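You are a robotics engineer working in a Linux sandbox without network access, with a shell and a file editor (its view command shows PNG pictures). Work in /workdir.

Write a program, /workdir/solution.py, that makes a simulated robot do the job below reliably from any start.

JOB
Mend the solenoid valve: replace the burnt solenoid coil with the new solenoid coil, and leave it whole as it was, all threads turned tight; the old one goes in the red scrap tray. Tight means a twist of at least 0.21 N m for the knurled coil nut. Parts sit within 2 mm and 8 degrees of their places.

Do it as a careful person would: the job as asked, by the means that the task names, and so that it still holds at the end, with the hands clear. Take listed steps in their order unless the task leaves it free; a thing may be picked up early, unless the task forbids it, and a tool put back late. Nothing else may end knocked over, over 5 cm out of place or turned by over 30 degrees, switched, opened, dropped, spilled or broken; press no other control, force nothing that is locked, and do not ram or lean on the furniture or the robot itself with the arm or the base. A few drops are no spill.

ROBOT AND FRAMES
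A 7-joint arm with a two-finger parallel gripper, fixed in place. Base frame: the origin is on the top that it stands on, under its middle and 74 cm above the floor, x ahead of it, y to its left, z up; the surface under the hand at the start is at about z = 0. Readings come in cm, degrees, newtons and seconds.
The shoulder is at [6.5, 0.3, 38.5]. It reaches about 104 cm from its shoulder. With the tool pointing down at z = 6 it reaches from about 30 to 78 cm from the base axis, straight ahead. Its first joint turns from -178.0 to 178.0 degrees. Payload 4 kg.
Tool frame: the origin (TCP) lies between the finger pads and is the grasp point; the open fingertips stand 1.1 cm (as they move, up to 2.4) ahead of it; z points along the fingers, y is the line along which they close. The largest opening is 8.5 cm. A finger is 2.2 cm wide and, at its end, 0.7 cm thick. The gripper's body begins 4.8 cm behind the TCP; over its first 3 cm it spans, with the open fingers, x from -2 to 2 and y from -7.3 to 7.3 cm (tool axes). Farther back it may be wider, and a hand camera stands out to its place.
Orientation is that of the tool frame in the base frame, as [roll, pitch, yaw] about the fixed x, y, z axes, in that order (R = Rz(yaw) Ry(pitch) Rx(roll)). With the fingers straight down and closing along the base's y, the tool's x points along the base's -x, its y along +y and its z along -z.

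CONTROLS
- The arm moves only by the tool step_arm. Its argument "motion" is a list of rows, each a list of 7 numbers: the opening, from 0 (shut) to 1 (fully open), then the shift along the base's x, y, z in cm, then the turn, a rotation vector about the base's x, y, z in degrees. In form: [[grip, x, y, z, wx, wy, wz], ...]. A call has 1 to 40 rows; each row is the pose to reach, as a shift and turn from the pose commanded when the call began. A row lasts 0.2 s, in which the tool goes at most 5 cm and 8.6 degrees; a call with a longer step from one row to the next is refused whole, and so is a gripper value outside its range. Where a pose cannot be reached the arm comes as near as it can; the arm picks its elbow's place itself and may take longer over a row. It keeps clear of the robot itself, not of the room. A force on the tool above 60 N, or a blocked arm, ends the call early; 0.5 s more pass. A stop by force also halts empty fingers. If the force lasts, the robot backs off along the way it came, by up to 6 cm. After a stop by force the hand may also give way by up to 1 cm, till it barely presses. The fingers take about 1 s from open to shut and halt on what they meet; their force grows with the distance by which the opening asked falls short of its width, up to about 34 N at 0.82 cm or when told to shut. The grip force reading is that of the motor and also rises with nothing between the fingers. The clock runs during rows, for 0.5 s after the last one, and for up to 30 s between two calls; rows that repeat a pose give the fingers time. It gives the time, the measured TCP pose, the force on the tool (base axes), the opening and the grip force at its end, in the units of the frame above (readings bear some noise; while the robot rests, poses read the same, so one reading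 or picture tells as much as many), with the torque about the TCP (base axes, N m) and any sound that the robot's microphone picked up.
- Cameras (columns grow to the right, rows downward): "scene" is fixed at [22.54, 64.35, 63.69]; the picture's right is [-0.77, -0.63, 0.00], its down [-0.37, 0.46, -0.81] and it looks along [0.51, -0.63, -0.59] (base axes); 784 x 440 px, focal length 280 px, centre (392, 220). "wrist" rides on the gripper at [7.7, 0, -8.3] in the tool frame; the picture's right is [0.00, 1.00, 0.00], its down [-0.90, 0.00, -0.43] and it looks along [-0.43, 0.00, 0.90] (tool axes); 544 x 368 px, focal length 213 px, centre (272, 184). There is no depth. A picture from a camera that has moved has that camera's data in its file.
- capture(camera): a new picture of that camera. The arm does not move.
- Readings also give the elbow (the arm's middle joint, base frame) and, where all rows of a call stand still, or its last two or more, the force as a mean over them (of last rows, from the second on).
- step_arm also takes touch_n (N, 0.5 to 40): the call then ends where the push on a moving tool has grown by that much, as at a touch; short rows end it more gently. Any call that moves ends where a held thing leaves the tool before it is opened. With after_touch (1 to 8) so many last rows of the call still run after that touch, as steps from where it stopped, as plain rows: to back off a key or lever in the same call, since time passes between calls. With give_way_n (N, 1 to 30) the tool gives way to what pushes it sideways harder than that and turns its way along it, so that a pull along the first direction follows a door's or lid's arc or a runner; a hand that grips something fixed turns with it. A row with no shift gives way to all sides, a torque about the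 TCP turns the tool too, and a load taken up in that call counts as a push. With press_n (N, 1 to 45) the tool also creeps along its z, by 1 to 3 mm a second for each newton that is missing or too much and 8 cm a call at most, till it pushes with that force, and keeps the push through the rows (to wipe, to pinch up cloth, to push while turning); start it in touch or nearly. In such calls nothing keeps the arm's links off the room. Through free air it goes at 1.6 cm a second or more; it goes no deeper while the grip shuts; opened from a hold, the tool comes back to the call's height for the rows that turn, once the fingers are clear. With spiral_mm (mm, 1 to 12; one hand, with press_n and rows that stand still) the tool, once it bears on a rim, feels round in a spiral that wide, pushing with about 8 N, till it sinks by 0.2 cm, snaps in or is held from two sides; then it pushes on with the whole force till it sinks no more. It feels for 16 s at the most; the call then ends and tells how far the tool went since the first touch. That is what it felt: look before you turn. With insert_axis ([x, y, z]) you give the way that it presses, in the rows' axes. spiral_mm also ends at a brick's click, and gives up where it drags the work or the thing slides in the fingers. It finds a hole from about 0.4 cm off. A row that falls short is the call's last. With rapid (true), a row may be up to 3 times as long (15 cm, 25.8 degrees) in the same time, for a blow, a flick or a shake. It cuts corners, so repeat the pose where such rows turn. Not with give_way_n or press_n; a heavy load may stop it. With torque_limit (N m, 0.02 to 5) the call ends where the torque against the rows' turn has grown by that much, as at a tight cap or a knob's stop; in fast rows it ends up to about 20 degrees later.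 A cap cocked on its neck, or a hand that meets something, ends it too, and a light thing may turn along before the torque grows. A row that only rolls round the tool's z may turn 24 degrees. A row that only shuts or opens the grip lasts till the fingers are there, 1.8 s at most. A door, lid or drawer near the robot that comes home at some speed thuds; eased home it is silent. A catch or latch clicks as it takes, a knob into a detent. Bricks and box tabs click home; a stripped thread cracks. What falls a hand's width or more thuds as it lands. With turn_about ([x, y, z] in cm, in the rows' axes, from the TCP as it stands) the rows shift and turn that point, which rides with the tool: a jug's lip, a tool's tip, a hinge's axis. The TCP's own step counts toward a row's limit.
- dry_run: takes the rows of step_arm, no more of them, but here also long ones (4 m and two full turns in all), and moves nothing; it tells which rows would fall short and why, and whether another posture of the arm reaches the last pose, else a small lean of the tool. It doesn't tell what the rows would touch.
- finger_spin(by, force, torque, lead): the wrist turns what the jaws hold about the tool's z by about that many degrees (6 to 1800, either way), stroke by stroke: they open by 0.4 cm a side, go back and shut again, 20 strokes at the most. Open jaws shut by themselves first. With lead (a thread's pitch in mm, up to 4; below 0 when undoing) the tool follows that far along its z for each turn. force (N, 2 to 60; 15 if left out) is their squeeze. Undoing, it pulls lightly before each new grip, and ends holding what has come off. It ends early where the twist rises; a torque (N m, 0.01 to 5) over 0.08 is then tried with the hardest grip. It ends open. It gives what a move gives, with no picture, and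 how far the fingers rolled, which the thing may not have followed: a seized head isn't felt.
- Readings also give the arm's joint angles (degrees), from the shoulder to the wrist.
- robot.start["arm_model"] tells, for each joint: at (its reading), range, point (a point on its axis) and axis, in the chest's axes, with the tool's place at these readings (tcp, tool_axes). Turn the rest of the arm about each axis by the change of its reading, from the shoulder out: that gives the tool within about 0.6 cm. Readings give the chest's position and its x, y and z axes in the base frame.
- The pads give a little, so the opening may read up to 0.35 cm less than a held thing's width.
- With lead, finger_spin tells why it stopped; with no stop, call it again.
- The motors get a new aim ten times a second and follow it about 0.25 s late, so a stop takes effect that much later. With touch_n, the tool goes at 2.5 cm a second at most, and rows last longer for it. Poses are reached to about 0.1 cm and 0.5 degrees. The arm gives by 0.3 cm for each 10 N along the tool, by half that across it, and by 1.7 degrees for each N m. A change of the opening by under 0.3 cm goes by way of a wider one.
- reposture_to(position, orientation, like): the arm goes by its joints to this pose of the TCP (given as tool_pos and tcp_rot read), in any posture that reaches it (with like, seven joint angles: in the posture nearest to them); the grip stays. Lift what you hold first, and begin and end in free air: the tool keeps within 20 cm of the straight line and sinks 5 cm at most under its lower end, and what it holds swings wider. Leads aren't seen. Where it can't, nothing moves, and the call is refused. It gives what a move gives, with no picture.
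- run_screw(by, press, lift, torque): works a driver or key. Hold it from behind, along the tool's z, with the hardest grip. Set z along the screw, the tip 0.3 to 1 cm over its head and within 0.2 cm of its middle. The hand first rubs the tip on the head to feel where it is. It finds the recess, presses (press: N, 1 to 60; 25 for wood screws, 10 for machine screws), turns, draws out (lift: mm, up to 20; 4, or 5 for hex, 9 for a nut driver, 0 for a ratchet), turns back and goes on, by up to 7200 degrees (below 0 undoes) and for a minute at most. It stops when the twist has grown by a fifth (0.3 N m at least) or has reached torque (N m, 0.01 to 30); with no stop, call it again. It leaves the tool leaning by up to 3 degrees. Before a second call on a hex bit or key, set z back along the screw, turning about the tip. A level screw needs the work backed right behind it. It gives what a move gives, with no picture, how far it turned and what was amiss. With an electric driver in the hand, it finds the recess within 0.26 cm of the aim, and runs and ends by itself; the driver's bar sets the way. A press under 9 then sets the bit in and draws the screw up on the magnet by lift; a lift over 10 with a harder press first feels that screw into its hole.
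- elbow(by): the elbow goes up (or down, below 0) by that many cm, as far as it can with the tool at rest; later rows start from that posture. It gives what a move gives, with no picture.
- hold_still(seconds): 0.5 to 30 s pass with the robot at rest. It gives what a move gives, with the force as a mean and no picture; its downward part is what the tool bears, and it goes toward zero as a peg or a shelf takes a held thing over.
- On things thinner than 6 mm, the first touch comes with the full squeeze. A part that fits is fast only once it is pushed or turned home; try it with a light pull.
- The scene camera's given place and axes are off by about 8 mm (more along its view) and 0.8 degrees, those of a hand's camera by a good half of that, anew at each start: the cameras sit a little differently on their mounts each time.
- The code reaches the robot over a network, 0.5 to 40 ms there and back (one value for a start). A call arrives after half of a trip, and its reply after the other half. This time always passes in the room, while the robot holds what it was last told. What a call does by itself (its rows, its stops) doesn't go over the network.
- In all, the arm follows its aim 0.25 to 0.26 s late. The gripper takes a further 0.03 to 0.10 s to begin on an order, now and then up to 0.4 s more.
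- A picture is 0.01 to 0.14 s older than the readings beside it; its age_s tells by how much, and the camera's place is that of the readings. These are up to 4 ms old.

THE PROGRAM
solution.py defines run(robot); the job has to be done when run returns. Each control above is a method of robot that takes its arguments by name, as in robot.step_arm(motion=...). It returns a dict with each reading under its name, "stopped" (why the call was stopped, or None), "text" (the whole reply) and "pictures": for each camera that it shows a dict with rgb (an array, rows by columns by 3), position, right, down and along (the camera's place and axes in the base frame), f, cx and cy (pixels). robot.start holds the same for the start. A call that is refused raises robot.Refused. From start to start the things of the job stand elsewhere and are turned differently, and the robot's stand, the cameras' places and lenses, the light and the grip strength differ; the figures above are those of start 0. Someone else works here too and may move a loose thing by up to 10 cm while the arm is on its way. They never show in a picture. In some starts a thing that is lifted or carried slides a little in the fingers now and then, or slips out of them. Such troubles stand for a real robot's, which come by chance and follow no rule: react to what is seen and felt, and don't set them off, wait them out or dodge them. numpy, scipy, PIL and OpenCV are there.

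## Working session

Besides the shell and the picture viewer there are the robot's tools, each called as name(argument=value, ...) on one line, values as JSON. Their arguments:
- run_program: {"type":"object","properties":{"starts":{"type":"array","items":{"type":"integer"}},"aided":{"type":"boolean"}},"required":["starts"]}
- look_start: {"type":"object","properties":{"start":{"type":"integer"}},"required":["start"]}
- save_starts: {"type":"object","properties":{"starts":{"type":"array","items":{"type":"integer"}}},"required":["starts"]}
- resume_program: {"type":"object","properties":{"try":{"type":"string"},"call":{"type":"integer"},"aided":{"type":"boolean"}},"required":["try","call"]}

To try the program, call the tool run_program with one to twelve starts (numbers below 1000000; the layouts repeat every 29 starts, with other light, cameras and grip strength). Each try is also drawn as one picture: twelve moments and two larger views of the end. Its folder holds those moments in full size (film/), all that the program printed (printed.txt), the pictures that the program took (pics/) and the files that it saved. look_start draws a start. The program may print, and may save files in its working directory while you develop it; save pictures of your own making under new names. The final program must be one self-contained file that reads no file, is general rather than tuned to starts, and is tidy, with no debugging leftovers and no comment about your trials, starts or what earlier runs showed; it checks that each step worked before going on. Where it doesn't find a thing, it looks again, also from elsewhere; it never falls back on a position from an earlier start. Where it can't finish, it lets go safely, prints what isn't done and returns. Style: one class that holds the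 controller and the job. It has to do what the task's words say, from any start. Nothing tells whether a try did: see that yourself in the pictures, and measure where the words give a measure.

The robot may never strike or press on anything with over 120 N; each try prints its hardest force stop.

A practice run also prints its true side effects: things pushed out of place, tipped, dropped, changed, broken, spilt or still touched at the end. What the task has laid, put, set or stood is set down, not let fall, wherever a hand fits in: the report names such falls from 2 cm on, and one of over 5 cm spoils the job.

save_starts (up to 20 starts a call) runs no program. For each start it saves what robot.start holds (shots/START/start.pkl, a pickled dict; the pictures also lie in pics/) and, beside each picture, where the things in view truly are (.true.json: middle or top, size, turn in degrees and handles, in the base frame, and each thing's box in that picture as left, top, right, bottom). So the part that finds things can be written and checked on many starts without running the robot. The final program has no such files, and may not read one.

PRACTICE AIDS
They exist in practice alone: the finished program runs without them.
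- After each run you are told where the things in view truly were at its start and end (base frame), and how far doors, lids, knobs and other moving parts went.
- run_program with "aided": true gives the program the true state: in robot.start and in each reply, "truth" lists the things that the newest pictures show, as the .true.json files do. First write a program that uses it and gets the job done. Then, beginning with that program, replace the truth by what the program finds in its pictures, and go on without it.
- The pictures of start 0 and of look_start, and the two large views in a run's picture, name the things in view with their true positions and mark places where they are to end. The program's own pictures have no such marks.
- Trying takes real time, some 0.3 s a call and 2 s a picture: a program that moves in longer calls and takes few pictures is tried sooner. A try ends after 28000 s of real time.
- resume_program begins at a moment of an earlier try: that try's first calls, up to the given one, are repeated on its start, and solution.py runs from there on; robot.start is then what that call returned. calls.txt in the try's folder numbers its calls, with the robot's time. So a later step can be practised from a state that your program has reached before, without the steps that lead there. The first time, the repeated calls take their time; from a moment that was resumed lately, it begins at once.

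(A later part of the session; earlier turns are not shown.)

View /workdir/v/a.png

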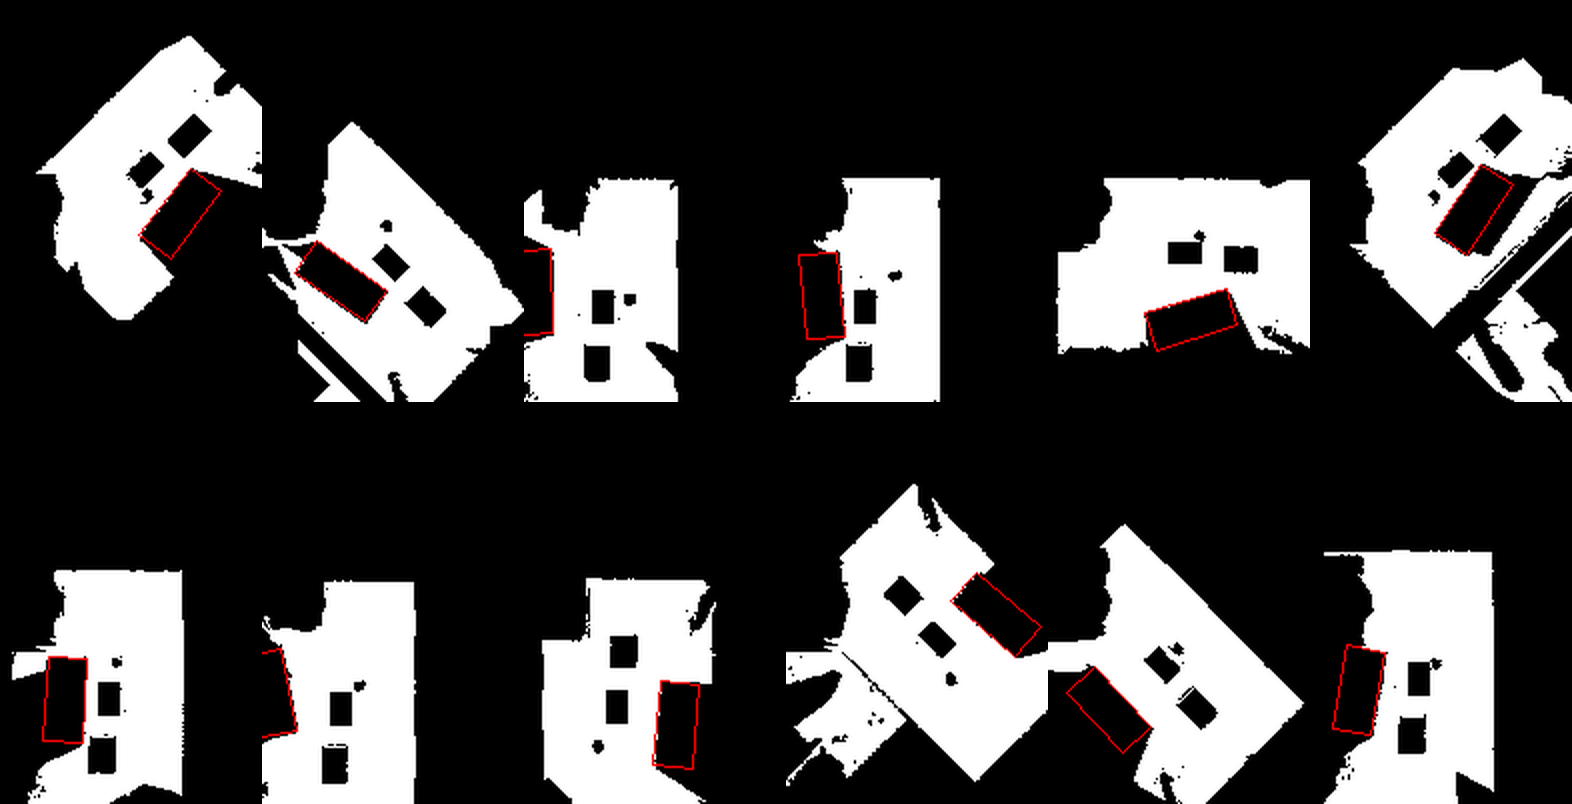

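run_program(starts=[4,13], aided=true)

```text
start 4: the program ran to its end; ended at 343 s after 193 calls; force stops 0; side effects: none; picture: runs/018_start4/film.png
truly, at the start (base frame, cm): solenoid coil middle [43.3, -1.5, 2.2], turned 29.0 degrees; coil spacer middle [52.3, -15.6, 10.3], turned -45.0 degrees; solenoid coil middle [52.0, -15.9, 12.8], turned -45.0 degrees; knurled coil nut middle [52.3, -15.6, 15.8], turned -45.0 degrees; burnt solenoid coil middle [52.0, -15.9, 7.7], turned -45.0 degrees; red scrap tray top [73.5, -32.5, 0.4], turned -45.0 degrees; scrap tray middle [73.5, -32.5, 1.5], turned -45.0 degrees
truly, at the end (base frame, cm): solenoid coil middle [43.3, -1.5, 2.2], turned 29.0 degrees; coil spacer middle [42.0, -33.9, 0.5], turned -45.0 degrees; solenoid coil middle [51.8, -32.4, 2.2], turned -45.0 degrees; knurled coil nut middle [41.9, -24.2, 0.9], turned 121.0 degrees; burnt solenoid coil middle [73.8, -32.5, 2.6], turned 67.0 degrees; red scrap tray top [73.5, -32.5, 0.4], turned -45.0 degrees; scrap tray middle [73.5, -32.5, 1.5], turned -45.0 degrees
Stopped: the burnt coil is not to be found. Not done: scrap the burnt coil; fit the new coil; fit the spacer; fit the sound coil; screw the nut tight; check the valve.
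real 335 troubles ["burnt coil is not to be found') "]

start 13: the program ran to its end; ended at 334 s after 183 calls; force stops 0; side effects: none; picture: runs/018_start13/film.png
truly, at the start (base frame, cm): solenoid coil middle [28.6, 41.2, 2.2], turned 108.0 degrees; coil spacer middle [29.0, 53.0, 10.3], turned 90.0 degrees; solenoid coil middle [29.5, 53.0, 12.8], turned 90.0 degrees; knurled coil nut middle [29.0, 53.0, 15.8], turned 90.0 degrees; burnt solenoid coil middle [29.5, 53.0, 7.7], turned 90.0 degrees; red scrap tray top [26.0, 80.0, 0.4], turned 90.0 degrees; leaflet middle [2.9, 48.7, 13.3], turned 78.0 degrees
truly, at the end (base frame, cm): solenoid coil middle [28.6, 41.2, 2.2], turned 108.0 degrees; coil spacer middle [32.0, 32.0, 0.5], turned 90.0 degrees; solenoid coil middle [40.5, 39.9, 2.2], turned 90.0 degrees; knurled coil nut middle [42.1, 52.1, 0.9], turned -44.0 degrees; burnt solenoid coil middle [26.1, 79.9, 2.6], turned 161.0 degrees; red scrap tray top [26.0, 80.0, 0.4], turned 90.0 degrees; scrap tray middle [26.0, 80.0, 1.5], turned 90.0 degrees; leaflet middle [2.9, 48.7, 13.3], turned 78.0 degrees
Stopped: the burnt coil is not to be found. Not done: scrap the burnt coil; fit the new coil; fit the spacer; fit the sound coil; screw the nut tight; check the valve.
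real 330 troubles ["burnt coil is not to be found') "]
```

```bash
cd /workdir; grep -v -e twist -e 'clasp(coil nut' runs/018_start4/log.txt | cut -c1-190 | head -100
```

```text
   0.0 find_valve() ->  
   9.3  #0
   9.3  valve_in(view) -> q0.74/c0.75@[ 52.54 -16.14  -0.  ]y-135t0 
  15.8  #1
  15.8  valve_in(view) -> q0.96/c0.84@[ 52.55 -15.91  -0.  ]y-135t0 
  22.5  #2
  24.3  #3
  28.0  #4
  32.0  #5
  33.8  #6
  33.8 find(scrap tray) ->  [ 73.42 -32.44  -0.  ]y45t0
  33.8  look_at([ 52.29 -15.59  -0.  ],36,None) -> view [ 56.07 -11.57  35.84]y-135t180 F[0.5, 0.0, -0.5] T0.0 g8.53 0.1 q[13, 35, 48, 76, -26, 79, -102]
  35.9   #7
  35.9  sightings(view,scrap tray,False) -> (q1.12/c0.92@[ 73.25 -32.73   0.  ]y44t0) 
  35.9  look_at([ 73.25 -32.73   0.  ],22) -> view [ 71.9  -27.21  22.04]y-75t165 F[-0.1, -0.5, 0.6] T-0.01 g8.53 0.1 q[-6, 62, 36, 46, -20, 69, -48]
  40.7   #8
  40.7  sightings(view,scrap tray,False,[ 73.25 -32.73   0.  ]) -> (q1.16/c1.00@[ 73.42 -32.44  -0.  ]y45t0) 
  40.7 find(new coil) ->  [43.   -1.16  2.14]y-61t0
  40.7  look_at([ 52.29 -15.59  -0.  ],36,None) -> view [50.72 -9.98 35.97]y-75t180 F[0.6, -0.7, -0.9] T0.01 g8.53 0.0 q[12, 25, 36, 88, -15, 72, -48]
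  40.7   move() -> False [ 71.86 -27.28  35.98]y-75t165 F[-0.3, -0.3, 0.0] T0.01 g8.53 0.1 q[-11, 59, 35, 23, -19, 92, -49]
  44.9   #9
  44.9  sightings(view,new coil,False) -> (q1.00/c0.85@[43.12 -1.16  2.14]y128t0) 
  44.9  look_at([43.12 -1.16  2.14],22) -> view [41.54  4.17 21.99]y-75t180 F[-0.4, -0.1, -1.4] T-0.02 g8.53 0.2 q[27, 24, 28, 119, -17, 41, -64]
  49.4   #10
  49.4  sightings(view,new coil,False,[43.12 -1.16  2.14]) -> (q1.14/c0.96@[43.   -1.16  2.14]y-61t0) 
  49.4 take_off(coil nut) ->  
  49.4  find(coil nut) ->  [ 52.29 -15.59  15.85]y-141t0
  49.4   seen_on_stem(coil nut) -> True [ 52.29 -15.59  15.85]y-141t0
  52.1    #11
  52.1  unscrew() ->  
 180.7   move() -> False [ 52.26 -15.61  20.47]y94t180 F[0.8, -0.2, -1.3] T0.02 g2.94 39.7 q[-32, 39, -21, 94, 17, 50, 97]
 182.0  park() ->  
 182.0   gauge() -> True [ 52.2  -15.74  18.63]y78t1 grip [-0.12 -0.07  1.84]y16t179 gap 2.94
 182.0    #12
 182.0   choose() -> (0.60,[ 41.87 -24.04   2.57]y-135t180) 
 182.0   lower([ 41.87 -24.04   2.57]y-135t180) ->  [ 41.83 -23.98   8.82]y-136t180 F[-0.3, -0.6, 0.7] T-0.01 g4.6 0.1 q[-14, 48, 30, 111, -43, 33, -62]
 191.5    move() -> True [ 41.85 -24.19   2.64]y-136t180 F[-0.9, 0.2, 0.4] T0.03 g2.94 39.4 q[-18, 55, 23, 110, -49, 25, -57]
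 196.4 take_off(sound coil) ->  
 196.4  find(sound coil) ->  [ 52.29 -15.59  12.85]y-135t0
 196.4   seen_on_stem(sound coil) -> True [ 52.29 -15.59  12.85]y-135t0
 196.4    move() -> False [ 41.83 -24.13  21.74]y-136t180 F[0.1, 0.3, 0.5] T0.02 g4.6 0.0 q[-5, 35, 43, 106, -30, 50, -73]
 199.8    #13
 199.8  take(sound coil) ->  [ 52.22 -15.59  19.55]y-135t0
 199.8   find(sound coil) ->  [ 52.29 -15.59  12.85]y-135t0
 199.8    seen_on_stem(sound coil) -> True [ 52.29 -15.59  12.85]y-135t0
 201.3     #14
 205.0   move() -> False [ 52.33 -15.39  14.59]y-135t180 F[-0.3, -0.1, -0.4] T-0.02 g5.97 0.1 q[4, 47, 37, 98, -37, 48, -86]
 207.8   clasp(sound coil) ->  [ 52.32 -15.6   14.53]y-135t180 F[-0.4, 0.0, 0.6] T-0.01 g4.2 39.0 q[4, 47, 37, 98, -36, 48, -86]
 209.6   move() -> False [ 52.23 -15.58  21.23]y-135t180 F[-0.8, 0.2, -2.2] T0.01 g4.2 38.9 q[7, 41, 41, 95, -31, 56, -90]
 211.7  park() ->  
 211.7   gauge() -> True [ 52.27 -15.55  19.56]y-135t0 grip [-0.06 -0.    1.67]y0t180 gap 4.2
 211.7    #15
 211.7   choose() -> (0.74,[ 51.96 -32.04   3.86]y-135t180) 
 211.7   lower([ 51.96 -32.04   3.86]y-135t180) ->  [ 51.93 -32.08   9.86]y-135t180 F[0.2, 0.3, -0.1] T0.0 g5.95 0.0 q[-17, 58, 34, 82, -37, 52, -73]
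 217.2    move() -> True [ 52.09 -32.13   3.84]y-135t180 F[-0.1, -0.3, -3.0] T-0.01 g4.2 39.3 q[-18, 64, 31, 82, -40, 46, -72]
 222.2 take_off(spacer) ->  
 222.2  find(spacer) ->  [ 52.29 -15.59  10.25]y-135t0
 222.2   seen_on_stem(spacer) -> True [ 52.29 -15.59  10.25]y-135t0
 222.2    move() -> False [ 52.19 -32.15  21.85]y-135t180 F[-0.1, -0.4, 0.0] T0.02 g5.95 0.0 q[-15, 48, 39, 77, -31, 65, -78]
 225.9    #16
 225.9  take(spacer) ->  [ 52.22 -15.52  17.88]y-133t0
 225.9   find(spacer) ->  [ 52.29 -15.59  10.25]y-133t0
 225.9    seen_on_stem(spacer) -> True [ 52.29 -15.59  10.25]y-133t0
 227.2     #17
 230.9   move() -> False [ 52.29 -15.46  12.28]y-135t180 F[0.2, 1.0, 0.0] T-0.04 g6.01 0.0 q[2, 49, 34, 98, -37, 44, -86]
 234.7   clasp(spacer) ->  [ 52.29 -15.61  12.2 ]y-136t180 F[0.3, 0.8, -0.7] T-0.02 g4.22 38.8 q[2, 49, 34, 99, -37, 44, -85]
 236.2   move() -> False [ 52.21 -15.53  19.83]y-136t180 F[-0.3, -0.2, -1.2] T-0.02 g4.22 39.0 q[5, 41, 38, 96, -31, 53, -90]
 238.5  park() ->  
 238.5   gauge() -> True [ 52.24 -15.53  17.96]y-129t0 grip [-0.   -0.02  1.87]y-6t180 gap 4.22
 238.5    #18
 238.5   choose() -> (0.75,[ 41.98 -33.99   2.35]y-135t180) 
 238.5   lower([ 41.98 -33.99   2.35]y-135t180) ->  [ 41.93 -33.9    8.43]y-135t180 F[-0.1, -0.3, 0.8] T0.01 g5.94 0.1 q[-25, 53, 31, 98, -39, 41, -59]
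 238.5    move() -> False [ 52.3  -15.6   21.27]y-136t180 F[0.4, -0.6, -1.3] T0.0 g4.22 39.3 q[6, 40, 39, 95, -30, 55, -91]
 245.9    move() -> True [ 41.94 -33.95   2.39]y-135t180 F[-0.3, -0.6, 0.9] T0.01 g4.22 38.8 q[-27, 60, 27, 97, -43, 35, -56]
 250.7 scrap() -> !!RuntimeError('the burnt coil is not to be found') 
 250.7  find(scrap tray) ->  [ 73.44 -32.38  -0.  ]y45t0
 250.7   look_at([ 73.42 -32.44  -0.  ],22,None) -> view [ 72.2  -27.05  21.85]y-75t165 F[0.6, -0.9, -0.1] T0.05 g5.94 0.0 q[-7, 62, 30, 44, -15, 69, -50]
 250.7    move() -> False [ 41.82 -34.15  22.03]y-135t180 F[-0.3, 0.6, -0.1] T0.01 g5.94 0.2 q[-20, 40, 39, 93, -30, 58, -66]
 255.4    #19
 255.4   sightings(view,scrap tray,False) -> (q1.17/c1.00@[ 73.44 -32.38  -0.  ]y45t0) 
 255.4   sightings(view,scrap tray,False,[ 73.44 -32.38  -0.  ]) -> (q1.17/c1.00@[ 73.44 -32.38  -0.  ]y45t0) 
 255.4  take(burnt coil) ->  [ 52.32 -15.65  19.67]y-135t0
 255.4   find(burnt coil) ->  [ 52.29 -15.59   7.65]y-135t0
 255.4    seen_on_stem(burnt coil) -> True [ 52.29 -15.59   7.65]y-135t0
 258.5     #20
 262.3   move() -> False [ 52.35 -15.6   11.5 ]y-135t180 F[-0.5, 0.1, 0.8] T-0.04 g5.94 0.1 q[2, 50, 34, 98, -38, 44, -85]
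 267.2   clasp(burnt coil) ->  [ 52.28 -15.54  11.39]y-136t180 F[-0.2, 0.1, 0.5] T0.0 g4.19 39.0 q[3, 50, 34, 99, -38, 43, -86]
 268.7   move() -> False [ 52.33 -15.62  23.41]y-136t180 F[0.9, 0.0, -1.8] T-0.01 g4.19 39.0 q[7, 39, 41, 94, -29, 58, -92]
 271.6  gauge() -> True [ 52.37 -15.61  19.67]y-135t1 grip [-0.06 -0.01  3.74]y-0t179 gap 4.19
 271.6   #21
 271.6  find(scrap tray) ->  [ 73.4  -32.39  -0.  ]y45t0
 271.6   look_at([ 73.44 -32.38  -0.  ],22,None) -> view [ 72.04 -27.08  22.  ]y-75t165 F[-0.5, -0.5, -2.2] T0.04 g4.19 38.6 q[-7, 61, 30, 45, -15, 69, -50]
 276.2    #22
 276.2   sightings(view,scrap tray,False) -> (q0.93/c0.81@[ 73.4  -32.39  -0.  ]y45t0) 
 276.2   sightings(view,scrap tray,False,[ 73.4  -32.39  -0.  ]) -> (q0.93/c0.81@[ 73.4  -32.39  -0.  ]y45t0) 
 276.2  choose() -> (0.75,[ 72.74 -32.1    6.56]y-24t168) 
 276.2  lower([ 72.74 -32.1    6.56]y-24t168) ->  [ 72.84 -32.02  12.54]y-24t168 F[0.2, -0.1, 0.1] T-0.01 g5.87 0.0 q[-22, 67, 13, 46, -15, 56, 9]
 281.3   move() -> True [ 72.88 -32.1    6.53]y-24t168 F[-0.3, 0.4, -2.1] T-0.02 g4.19 39.8 q[-22, 72, 13, 46, -16, 51, 10]
 286.4  find(burnt coil) -> !!RuntimeError('the burnt coil is not to be found') [ 73.53 -32.37   2.86]y-23t11
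 286.4   look_at([ 73.53 -32.37   0.  ],22,None) -> view [ 68.55 -30.17  21.86]y-24t165 F[0.3, 0.6, 0.0] T0.01 g5.87 0.1 q[-20, 52, 13, 63, -14, 52, 11]
```

```bash
cd /workdir && wc -l part1.py part2.py dev.py && cat part1.py
```

```text
  381 part1.py
  670 part2.py
   45 dev.py
 1096 total
"""Replaces the burnt coil of a solenoid valve. Lengths are in cm, angles in degrees."""
import itertools
from types import SimpleNamespace as Bag

import cv2
import numpy as np
from scipy.optimize import least_squares
from scipy.spatial import cKDTree
from scipy.spatial.transform import Rotation

# ---------------------------------------------------------------- geometry

UP = np.array([0.0, 0.0, 1.0])
FLAT = np.array([1.0, 1.0, 0.0])


def wrap(angle):
    return (angle + 180) % 360 - 180


def heading(angle):
    return np.array([np.cos(np.radians(angle)), np.sin(np.radians(angle)), 0.0])


def bearing(vector):
    return float(np.degrees(np.arctan2(vector[1], vector[0])))


def apart(a, b=0):
    """Distance in plan."""
    return np.linalg.norm((a - b)[..., :2], axis=-1)


def unit(vectors):
    return vectors / np.maximum(np.linalg.norm(vectors, axis=-1, keepdims=True), 1e-9)


def turn(rotvec):
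    return Rotation.from_rotvec(rotvec, degrees=True).as_matrix()


def place(at=(0, 0, 0), axes=np.eye(3)):
    pose = np.eye(4)
    pose[:3, :3], pose[:3, 3] = axes, at
    return pose


def carry(pose, points):
    return points @ pose[:3, :3].T + pose[:3, 3]


def nudge(pose, change):
    """The pose shifted by change[:3] and turned about its own origin by change[3:]."""
    return place(pose[:3, 3] + change[:3], turn(change[3:]) @ pose[:3, :3])


def grid(reach, step):
    ticks = np.arange(-reach, reach + step / 2, step)
    return np.stack(np.meshgrid(ticks, ticks), -1).reshape(-1, 2)


# ---------------------------------------------------------------- models of the things

# Bounds of log brightness, log red/green and log green/blue, each relative to the bench.
TONES = np.array([[[-9.0, -0.55], [-0.08, 0.05], [-0.16, -0.025]],
                  [[-0.50, 9.0], [-0.09, 0.00], [-0.16, -0.06]],
                  [[-1.20, 9.0], [-0.06, 0.27], [0.22, 0.90]],
                  [[-1.30, 0.00], [0.12, 0.39], [0.02, 0.25]],
                  [[-0.70, -0.20], [-0.09, -0.01], [-0.16, -0.06]],
                  [[-9.0, 0.10], [0.38, 9.0], [-0.15, 0.04]],
                  [[-0.60, 0.30], [-0.02, 0.04], [-0.02, 0.04]],
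                  [[-9.0, 0.00], [-0.08, 0.27], [-0.16, 0.90]],
                  [[-0.80, 9.0], [-0.09, 0.04], [-0.16, 0.04]],
                  [[0.24, 9.0], [-0.13, 0.05], [-0.05, 0.30]]], np.float32)
TONE_SLACK = np.array([0.2, 0.04, 0.04], np.float32)
BLACK, STEEL, BRASS, BROWN, GREY, RED, BENCH, HOLE, LABEL, GLARE = range(10)


def disc(radius, corners=24, x=0.0, y=0.0):
    angles = np.arange(corners) * 2 * np.pi / corners
    return np.c_[x + radius * np.cos(angles), y + radius * np.sin(angles)]


def rect(x0, x1, y0, y1):
    return np.array([[x0, y0], [x1, y0], [x1, y1], [x0, y1]], float)


def prism(outline, z0, z1, tone, step=0.35):
    """A convex solid as points on its edges, spots on its faces and its bounding planes."""
    sides = np.roll(outline, -1, 0) - outline
    corners, length = len(outline), np.linalg.norm(sides, axis=1)
    along = np.c_[unit(sides), np.zeros(corners)]
    out = np.cross(along, UP)
    offsets = (out[:, :2] * outline).sum(1)
    count = np.maximum(1, np.round(length / step)).astype(int)
    side = np.repeat(np.arange(corners), count)
    rim = outline[side] + sides[side] * np.concatenate([(np.arange(n) + 0.5) / n for n in count])[:, None]
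    inside = outline.mean(0) + grid(np.ptp(outline, axis=0).max() / 2, step)
    inside = inside[(inside @ out[:, :2].T < offsets - 0.02).all(1)]
    layers = round((z1 - z0) / step)

    def table(xy, *columns):
        return np.hstack([xy] + [np.broadcast_to(c, (len(xy), np.shape(c)[-1])) for c in columns])

    edges, spots = [], []
    for z, cap in ((z1, UP), (z0, -UP)):
        spots.append(table(inside, [z], cap * step ** 2))
        edges.append(table(rim, [z], along[side], out[side] if layers else cap, cap, [0]))
    for z in z0 + (z1 - z0) * (np.arange(layers) + 0.5) / max(layers, 1):
        spots.append(table(rim, [z], out[side] * (length / count)[side, None] * (z1 - z0) / layers))
        edges.append(table(outline, [z], UP, out, np.roll(out, 1, 0), [corners > 8]))
    edges, spots = np.vstack(edges), np.vstack(spots)
    return Bag(edge=edges[:, :3], along=edges[:, 3:6], left=edges[:, 6:9], right=edges[:, 9:12],
               smooth=edges[:, 12] > 0, spot=spots[:, :3], area=spots[:, 3:], tone=np.full(len(spots), tone),
               normal=np.vstack([out, UP, -UP]), offset=np.r_[offsets, z1, -z0], faces=np.array([corners + 2]))


def moved(model, pose):
    turned = {key: vars(model)[key] @ pose[:3, :3].T for key in ('along', 'left', 'right', 'area', 'normal')}
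    return Bag(**{**vars(model), **turned, 'edge': carry(pose, model.edge), 'spot': carry(pose, model.spot),
                  'offset': model.offset + turned['normal'] @ pose[:3, 3]})


def join(*models):
    return Bag(**{key: np.concatenate([vars(model)[key] for model in models]) for key in vars(models[0])})


def coil_model(tone):
    """A coil about its middle, with the lug towards +x."""
    solids = [prism(disc(2.08), -2.14, 2.14, tone), prism(rect(1.8, 3.01, -1.04, 1.04), -0.74, 1.12, tone)]
    if tone == BLACK:
        solids.append(moved(prism(rect(-0.42, 0.58, -0.91, 0.91), 3.02, 3.03, LABEL), place(axes=turn([0, 90, 0]))))
    end = join(prism(disc(1.32), 2.14, 2.16, STEEL, 0.15), prism(disc(0.97), 2.16, 2.18, tone, 0.2))
    return join(*solids, end, moved(end, place(axes=turn([180, 0, 0]))))


COIL, BURNT_COIL = coil_model(BLACK), coil_model(BROWN)
SPACER = join(prism(disc(2.07), -0.46, 0.46, STEEL), prism(disc(0.89), -0.48, 0.48, HOLE, 0.2))
NUT = join(prism(disc(1.49), -0.7, 0.42, BRASS, 0.25), prism(disc(1.28), 0.42, 0.9, BRASS, 0.25),
           prism(disc(0.65), -0.72, -0.7, HOLE, 0.15))
TRAY = prism(rect(-5.96, 5.96, -6.91, 6.91), 0, 2.95, RED, 0.7)
BODY = join(prism(rect(-5.02, 5.02, -8.03, 8.03), 0, 0.44, GREY, 0.6),
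            prism(rect(-3.64, 3.64, -5.36, 5.36), 0.44, 4.32, STEEL, 0.6),
            prism(disc(2.0, 6) @ [[0, 1], [-1, 0]], 4.32, 5.5, STEEL, 0.6),
            prism(disc(0.74), 5.5, 15.8, HOLE, 0.5),
            *[prism(disc(0.6, 12, x, y), 1.0, 1.08, STEEL, 0.4) for x in (-3.8, 3.8) for y in (-6.8, 6.8)],
            *[moved(prism(disc(0.73, 12), 3.64, 5.3, BRASS, 0.4), place([0, y, 2.25], turn([0, 90, 0])))
              for y in (-3.3, 3.3)])
VALVE = join(BODY, *[moved(model, place(z * UP)) for model, z in
                     ((BURNT_COIL, 7.65), (SPACER, 10.25), (COIL, 12.85), (NUT, 15.85))])

# ---------------------------------------------------------------- the hand


def posed(position, azimuth, pitch=0):
    """A tool pose with a level closing axis: the camera towards azimuth, the fingers pitched that way from straight down."""
    return place(position, turn(azimuth * UP) @ turn([0, -pitch, 0]) @ np.diag([1.0, -1, -1]))


def swing_and_lean(tool):
    """The tool's azimuth, and the rotation vector that leans it away from straight down."""
    axis = np.cross(UP, -tool[:3, 2])
    lean = unit(axis) * np.degrees(np.arctan2(np.linalg.norm(axis), -tool[2, 2]))
    return bearing(turn(-lean) @ tool[:3, 0]), lean


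def fingertip(gap):
    """How far the fingertips stand ahead of the TCP."""
    return np.interp(gap, [0, 3, 4.2, 6.4, 8.5], [2.4, 2.35, 2.2, 1.8, 1.1])


def hand_boxes(gap):
    """The fingers and the palm as x, y and z ranges in the tool frame."""
    tip, half = fingertip(gap), gap / 2
    finger = [[(-1.1, 1.1), (half, half + 0.75), (tip - 3.8, tip)],
              [(-0.8, 0.8), (half + 0.7, half + 1.5), (tip - 3.8, tip - 1.8)],
              [(-1.4, 1.4), (half + 0.3, half + 2.0), (tip - 5.2, tip - 3.4)],
              [(-2.0, 2.0), (min(half + 0.3, 1.5 + half / 3), half + 3.1), (-7.8, tip - 5.0)]]
    return finger + [[x, (-y[1], -y[0]), z] for x, y, z in finger] + [[(-2, 2), (-3.8, 3.8), (-7.8, -4.8)]]


def hand_balls(gap):
    """The fingers, the body, the camera and the wrist as balls (x, y, z, radius) in the tool frame."""
    tip, half = fingertip(gap), gap / 2
    finger = [(x, half + 0.35, z, 0.5) for x in (-0.7, 0.7) for z in (1.8, tip - 1.6)]
    finger += [(0, half + 0.8, tip - 2.9, 1.0), (0, half + 1.0, tip - 4.6, 1.4), (0, half + 1.2, -5.8, 2.2)]
    body = [(0, 0, -8.8, 4), (0, 0, -13, 4.5), (0, 0, -20, 6), (0, 0, -28, 7), (4.5, 0, -10.5, 2.5), (7.7, 0, -9.5, 3)]
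    return np.array(finger + [(x, -y, z, radius) for x, y, z, radius in finger] + body)


def in_reach(tool):
    wrist = carry(tool, np.array([0, 0, -31.0]))
    stretch = np.hypot(apart(wrist) - 6.5, wrist[2] - 38.5)
    return apart(wrist) > 30 and stretch < 69 and abs(wrap(swing_and_lean(tool)[0] - bearing(wrist))) < 155


# ---------------------------------------------------------------- seeing


def make_view(picture, mount, tool, gap):
    """A wrist picture with its corrected camera, its gradients and how well each pixel suits each tone."""
    given = place(picture['position'], np.array([picture['right'], picture['down'], picture['along']]).T)
    image = cv2.GaussianBlur(np.asarray(picture['rgb'], np.float32), (0, 0), 0.6)
    view = Bag(given=given, camera=given @ mount, f=picture['f'], image=image,
               centre=np.array([picture['cx'], picture['cy']]) - 0.5,
               slope=np.dstack([cv2.Sobel(image, -1, *order, scale=1 / 8) for order in ((1, 0), (0, 1))]),
               free=np.zeros(image.shape[:2], np.float32))
    view.free[2:-2, 2:-2] = 1
    for box in hand_boxes(gap):
        corners = project(view, carry(tool, np.array(list(itertools.product(*box)))))
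        cv2.fillConvexPoly(view.free, cv2.convexHull(np.round(corners).astype(np.int32)), 0)
    red, green, blue = np.moveaxis(np.log(image + 8), 2, 0)
    shade = np.dstack([green, red - green, green - blue])
    rough = cv2.blur(np.abs(cv2.Laplacian(cv2.GaussianBlur(green, (0, 0), 1.5), -1)), (9, 9))
    plain = (view.free > 0) & (image[..., 1] > 70)
    shade -= np.median(shade[plain & (rough <= np.median(rough[plain]))], axis=0)
    beyond = [np.maximum(low - shade, shade - high) / TONE_SLACK for low, high in TONES.transpose(0, 2, 1)]
    view.tones = np.dstack([np.clip(1 - 2 * np.maximum.reduce(cv2.split(b)), -1, 1) * view.free for b in beyond])
    view.tones[..., BRASS] = view.tones[..., [BRASS, GLARE]].max(2)
    bare = (view.tones[..., BENCH] > 0) & (np.linalg.norm(view.slope, axis=2) < 9)
    _, patches = cv2.connectedComponents(cv2.erode(bare.astype(np.uint8), np.ones((3, 3))))
    size, light = np.bincount(patches.ravel()), np.bincount(patches.ravel(), shade[..., 0].ravel())
    view.bench = ((size > 8000) & (light > -0.2 * size))[patches] & (patches > 0)
    return view


def project(view, points, camera=None):
    camera = view.camera if camera is None else camera
    local = (points - camera[:3, 3]) @ camera[:3, :3]
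    return view.centre + view.f * local[..., :2] / np.maximum(local[..., 2:], 0.1)


def cast(view, pixels, z):
    """Where the rays of these pixels meet the level z."""
    rays = np.concatenate([(pixels - view.centre) / view.f, np.ones_like(pixels[..., :1])], -1) @ view.camera[:3, :3].T
    return view.camera[:3, 3] + rays * (z - view.camera[2, 3]) / np.minimum(rays[..., 2:], -1e-3)


def pick(layer, pixels, *channel):
    """The layer at the nearest pixels; the border stands for everything outside."""
    column, row = (np.clip(np.round(pixels[..., k]).astype(int), 0, layer.shape[1 - k] - 1) for k in (0, 1))
    return layer[(row, column, *channel)]


def hidden(model, points, eye):
    """Which of the points the model's solids hide from the eye."""
    near = (points @ model.normal.T - model.offset).astype(np.float32)
    far = (eye @ model.normal.T - model.offset).astype(np.float32)
    first = np.cumsum(model.faces) - model.faces
    with np.errstate(divide='ignore', invalid='ignore'):
        share = near / (near - far)
    enter = np.maximum.reduceat(np.where(near > 0, np.where(far > 0, 2, share), 0), first, axis=1)
    leave = np.minimum.reduceat(np.where((near <= 0) & (far > 0), share, 1), first, axis=1)
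    return (enter < leave).any(1)


def unblocked(view, points, others):
    return np.ones(len(points)) if others is None else 1.0 - hidden(others, points + 0.1 * UP, view.camera[:3, 3])


def edges_seen(view, model, pose):
    """The edge points that the model turns to the camera, with their pixels and their normals in the picture."""
    eye = carry(np.linalg.inv(pose), view.camera[:3, 3])
    left, right = (((eye - model.edge) * face).sum(1) > 0 for face in (model.left, model.right))
    index = np.flatnonzero(np.where(model.smooth, left != right, left | right))
    index = index[~hidden(model, (model.edge + 0.007 * (model.left + model.right))[index], eye)]
    pixels = project(view, carry(pose, model.edge[index]))
    tangents = unit(project(view, carry(pose, model.edge[index] + 0.01 * model.along[index])) - pixels)
    return model.edge[index], pixels, tangents @ [[0, 1], [-1, 0]]


def likeness(view, model, pose, others=None, shifts=np.zeros((1, 2))):
    """How the picture's colours and edges agree with the model, at the best of these shifts in the picture.

    quality is about 1 for a true match in full sight; evidence also grows with how much is explained.
    """
    eye = carry(np.linalg.inv(pose), view.camera[:3, 3])
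    size = (unit(eye - model.spot) * model.area).sum(1)
    index = np.flatnonzero(size > 0)
    stride = len(index) // 900 + 1
    index = index[::stride]
    index = index[~hidden(model, model.spot[index] + 0.005 * unit(model.area[index]), eye)]
    spots, tone, size = carry(pose, model.spot[index]), model.tone[index], size[index] * stride
    weight = size / np.sqrt(np.bincount(tone, size))[tone]
    suits = pick(view.tones, project(view, spots) + shifts[:, None], tone) * unblocked(view, spots, others)
    colour = suits @ weight / max(weight.sum(), 1e-9)
    points, pixels, normals = edges_seen(view, model, pose)
    pixels = pixels + shifts[:, None]
    slope, free = pick(view.slope, pixels), pick(view.free, pixels) * unblocked(view, carry(pose, points), others)
    across = np.linalg.norm(slope[..., :3] * normals[:, :1] + slope[..., 3:] * normals[:, 1:], axis=2)
    along = np.linalg.norm(slope[..., :3] * normals[:, 1:] - slope[..., 3:] * normals[:, :1], axis=2)
    crisp = (across - along) / (across + along + 5)
    quality = 0.4 * colour + (crisp * free).sum(1) / max(len(normals), 1)
    evidence = 4 * suits @ size + ((crisp - 0.2) * free).sum(1)
    best, middle = quality.argmax(), carry(pose, model.edge.mean(0))
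    shift = cast(view, project(view, middle) + shifts[best], middle[2]) - middle if len(shifts) > 1 else 0 * UP
    return Bag(quality=quality[best], colour=colour[best], evidence=evidence[best], pose=place(shift) @ pose)


def trace(view, model, pose, reach, others=None):
    """Pairs the model's edge points with the sharpest edges within reach pixels across them."""
    points, pixels, normals = edges_seen(view, model, pose)
    steps = np.arange(-reach - 1, reach + 1.1, 0.5)
    lines = (pixels[:, None] + steps[:, None] * normals[:, None]).astype(np.float32)
    profile = cv2.remap(view.image, lines, None, cv2.INTER_LINEAR) if len(lines) else np.zeros((0, len(steps), 3))
    jump = np.linalg.norm(profile[:, 2:] - profile[:, :-2], axis=2)
    before, peak, after, steps = jump[:, :-2], jump[:, 1:-1], jump[:, 2:], steps[2:-2]
    worth = peak * ((peak >= before) & (peak > after)) * np.exp(-2 * (steps / reach) ** 2)
    best = np.arange(len(worth)), worth.argmax(1)
    offset = steps[best[1]] + 0.25 * (before - after)[best] / np.minimum((before - 2 * peak + after)[best], -1e-6)
    weight = np.clip(peak[best] / 30 - 0.15, 0, 1) * (worth[best] > 0) * pick(view.free, pixels)
    weight *= unblocked(view, carry(pose, points), others)
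    return points, pixels + np.clip(offset, -reach, reach)[:, None] * normals, normals * np.sqrt(weight)[:, None]


def softened(errors, scale):
    return np.sign(errors) * np.sqrt(np.log1p((errors / scale) ** 2))


def fit(view, model, pose, spread, others=None):
    """The pose that lays the model on the picture's edges; spread says how far each of its six numbers may go."""
    change, spread = np.zeros(6), np.array(spread, float)
    for reach in (4, 3, 2, 2):
        points, found, normals = trace(view, model, nudge(pose, change * spread), reach, others)

        def misfit(x):
            across = ((project(view, carry(nudge(pose, x * spread), points)) - found) * normals).sum(1)
            return np.r_[softened(across, reach / 3), x]
        change = least_squares(misfit, change, method='lm', max_nfev=60).x
    return nudge(pose, change * spread)


def calibrate(views, valve):
    """The camera's error on its mount and the valve's pose that suit all of these views."""
    spread, x = np.array([0.5, 0.5, 0.7, 0.5, 0.5, 0.5, 2, 2, 0, 0, 0, 5]), np.zeros(12)
    for reach in (4, 4, 3, 2, 2):
        pairs = []
        for view in views:
            view.camera = view.given @ nudge(np.eye(4), (x * spread)[:6])
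            pose = nudge(valve, (x * spread)[6:])
            if not x.any():
                pose = fit(view, VALVE, centred(view, VALVE, pose, 2).pose, (1, 1, 1, 0, 0, 5))
            pairs.append((view, *trace(view, VALVE, pose, reach)))

        def misfit(y):
            mount, pose = nudge(np.eye(4), (y * spread)[:6]), nudge(valve, (y * spread)[6:])
            across = np.concatenate([((project(view, carry(pose, points), view.given @ mount) - found) * normals).sum(1)
                                     for view, points, found, normals in pairs])
            return np.r_[softened(across, reach / 3 if x.any() else 5), y]
        x = least_squares(misfit, x, method='lm', max_nfev=200).x
    return nudge(np.eye(4), (x * spread)[:6]), nudge(valve, (x * spread)[6:])


def blobs(view, tone, z, radius, most):
    """Middles of patches of this tone and about this radius on the level z, clearest first."""
    cell, count = radius / 4, int(50 / (radius / 4))
    ticks = np.arange(-count, count + 1) * cell
    points = view.camera[:3, 3] * FLAT + np.dstack([*np.meshgrid(ticks, ticks), np.full((len(ticks),) * 2, z)])
    plan = (pick(view.tones[..., tone], project(view, points)) > 0).astype(np.float32)
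    score = cv2.GaussianBlur(plan, (0, 0), 2.5) - 0.9 * cv2.GaussianBlur(plan, (0, 0), 7)
    peaks = (score >= cv2.dilate(score, np.ones((7, 7)))) & (score > 0.1)
    return points[peaks][np.argsort(-score[peaks])][:most]


def best_of(view, model, poses, spread, others=None, reach=2):
    """Of these rough poses the match that explains the picture best once it is fitted."""
    rough = sorted((likeness(view, model, pose, others, grid(reach, reach / 2)) for pose in poses),
                   key=lambda match: -match.evidence)
    return max((likeness(view, model, fit(view, model, match.pose, spread, others), others) for match in rough[:4]),
               key=lambda match: match.evidence)


def centred(view, model, pose, reach, others=None):
    """The best match within reach (cm) of this pose, on its level."""
    pixels = reach * view.f / np.linalg.norm(pose[:3, 3] - view.camera[:3, 3])
    pose = likeness(view, model, pose, others, grid(pixels, pixels / 6)).pose
    return likeness(view, model, pose, others, grid(pixels / 6, pixels / 18))


def spun(pose, step):
    return [nudge(pose, np.r_[0, 0, 0, 0, 0, angle]) for angle in range(0, 360, step)]
```

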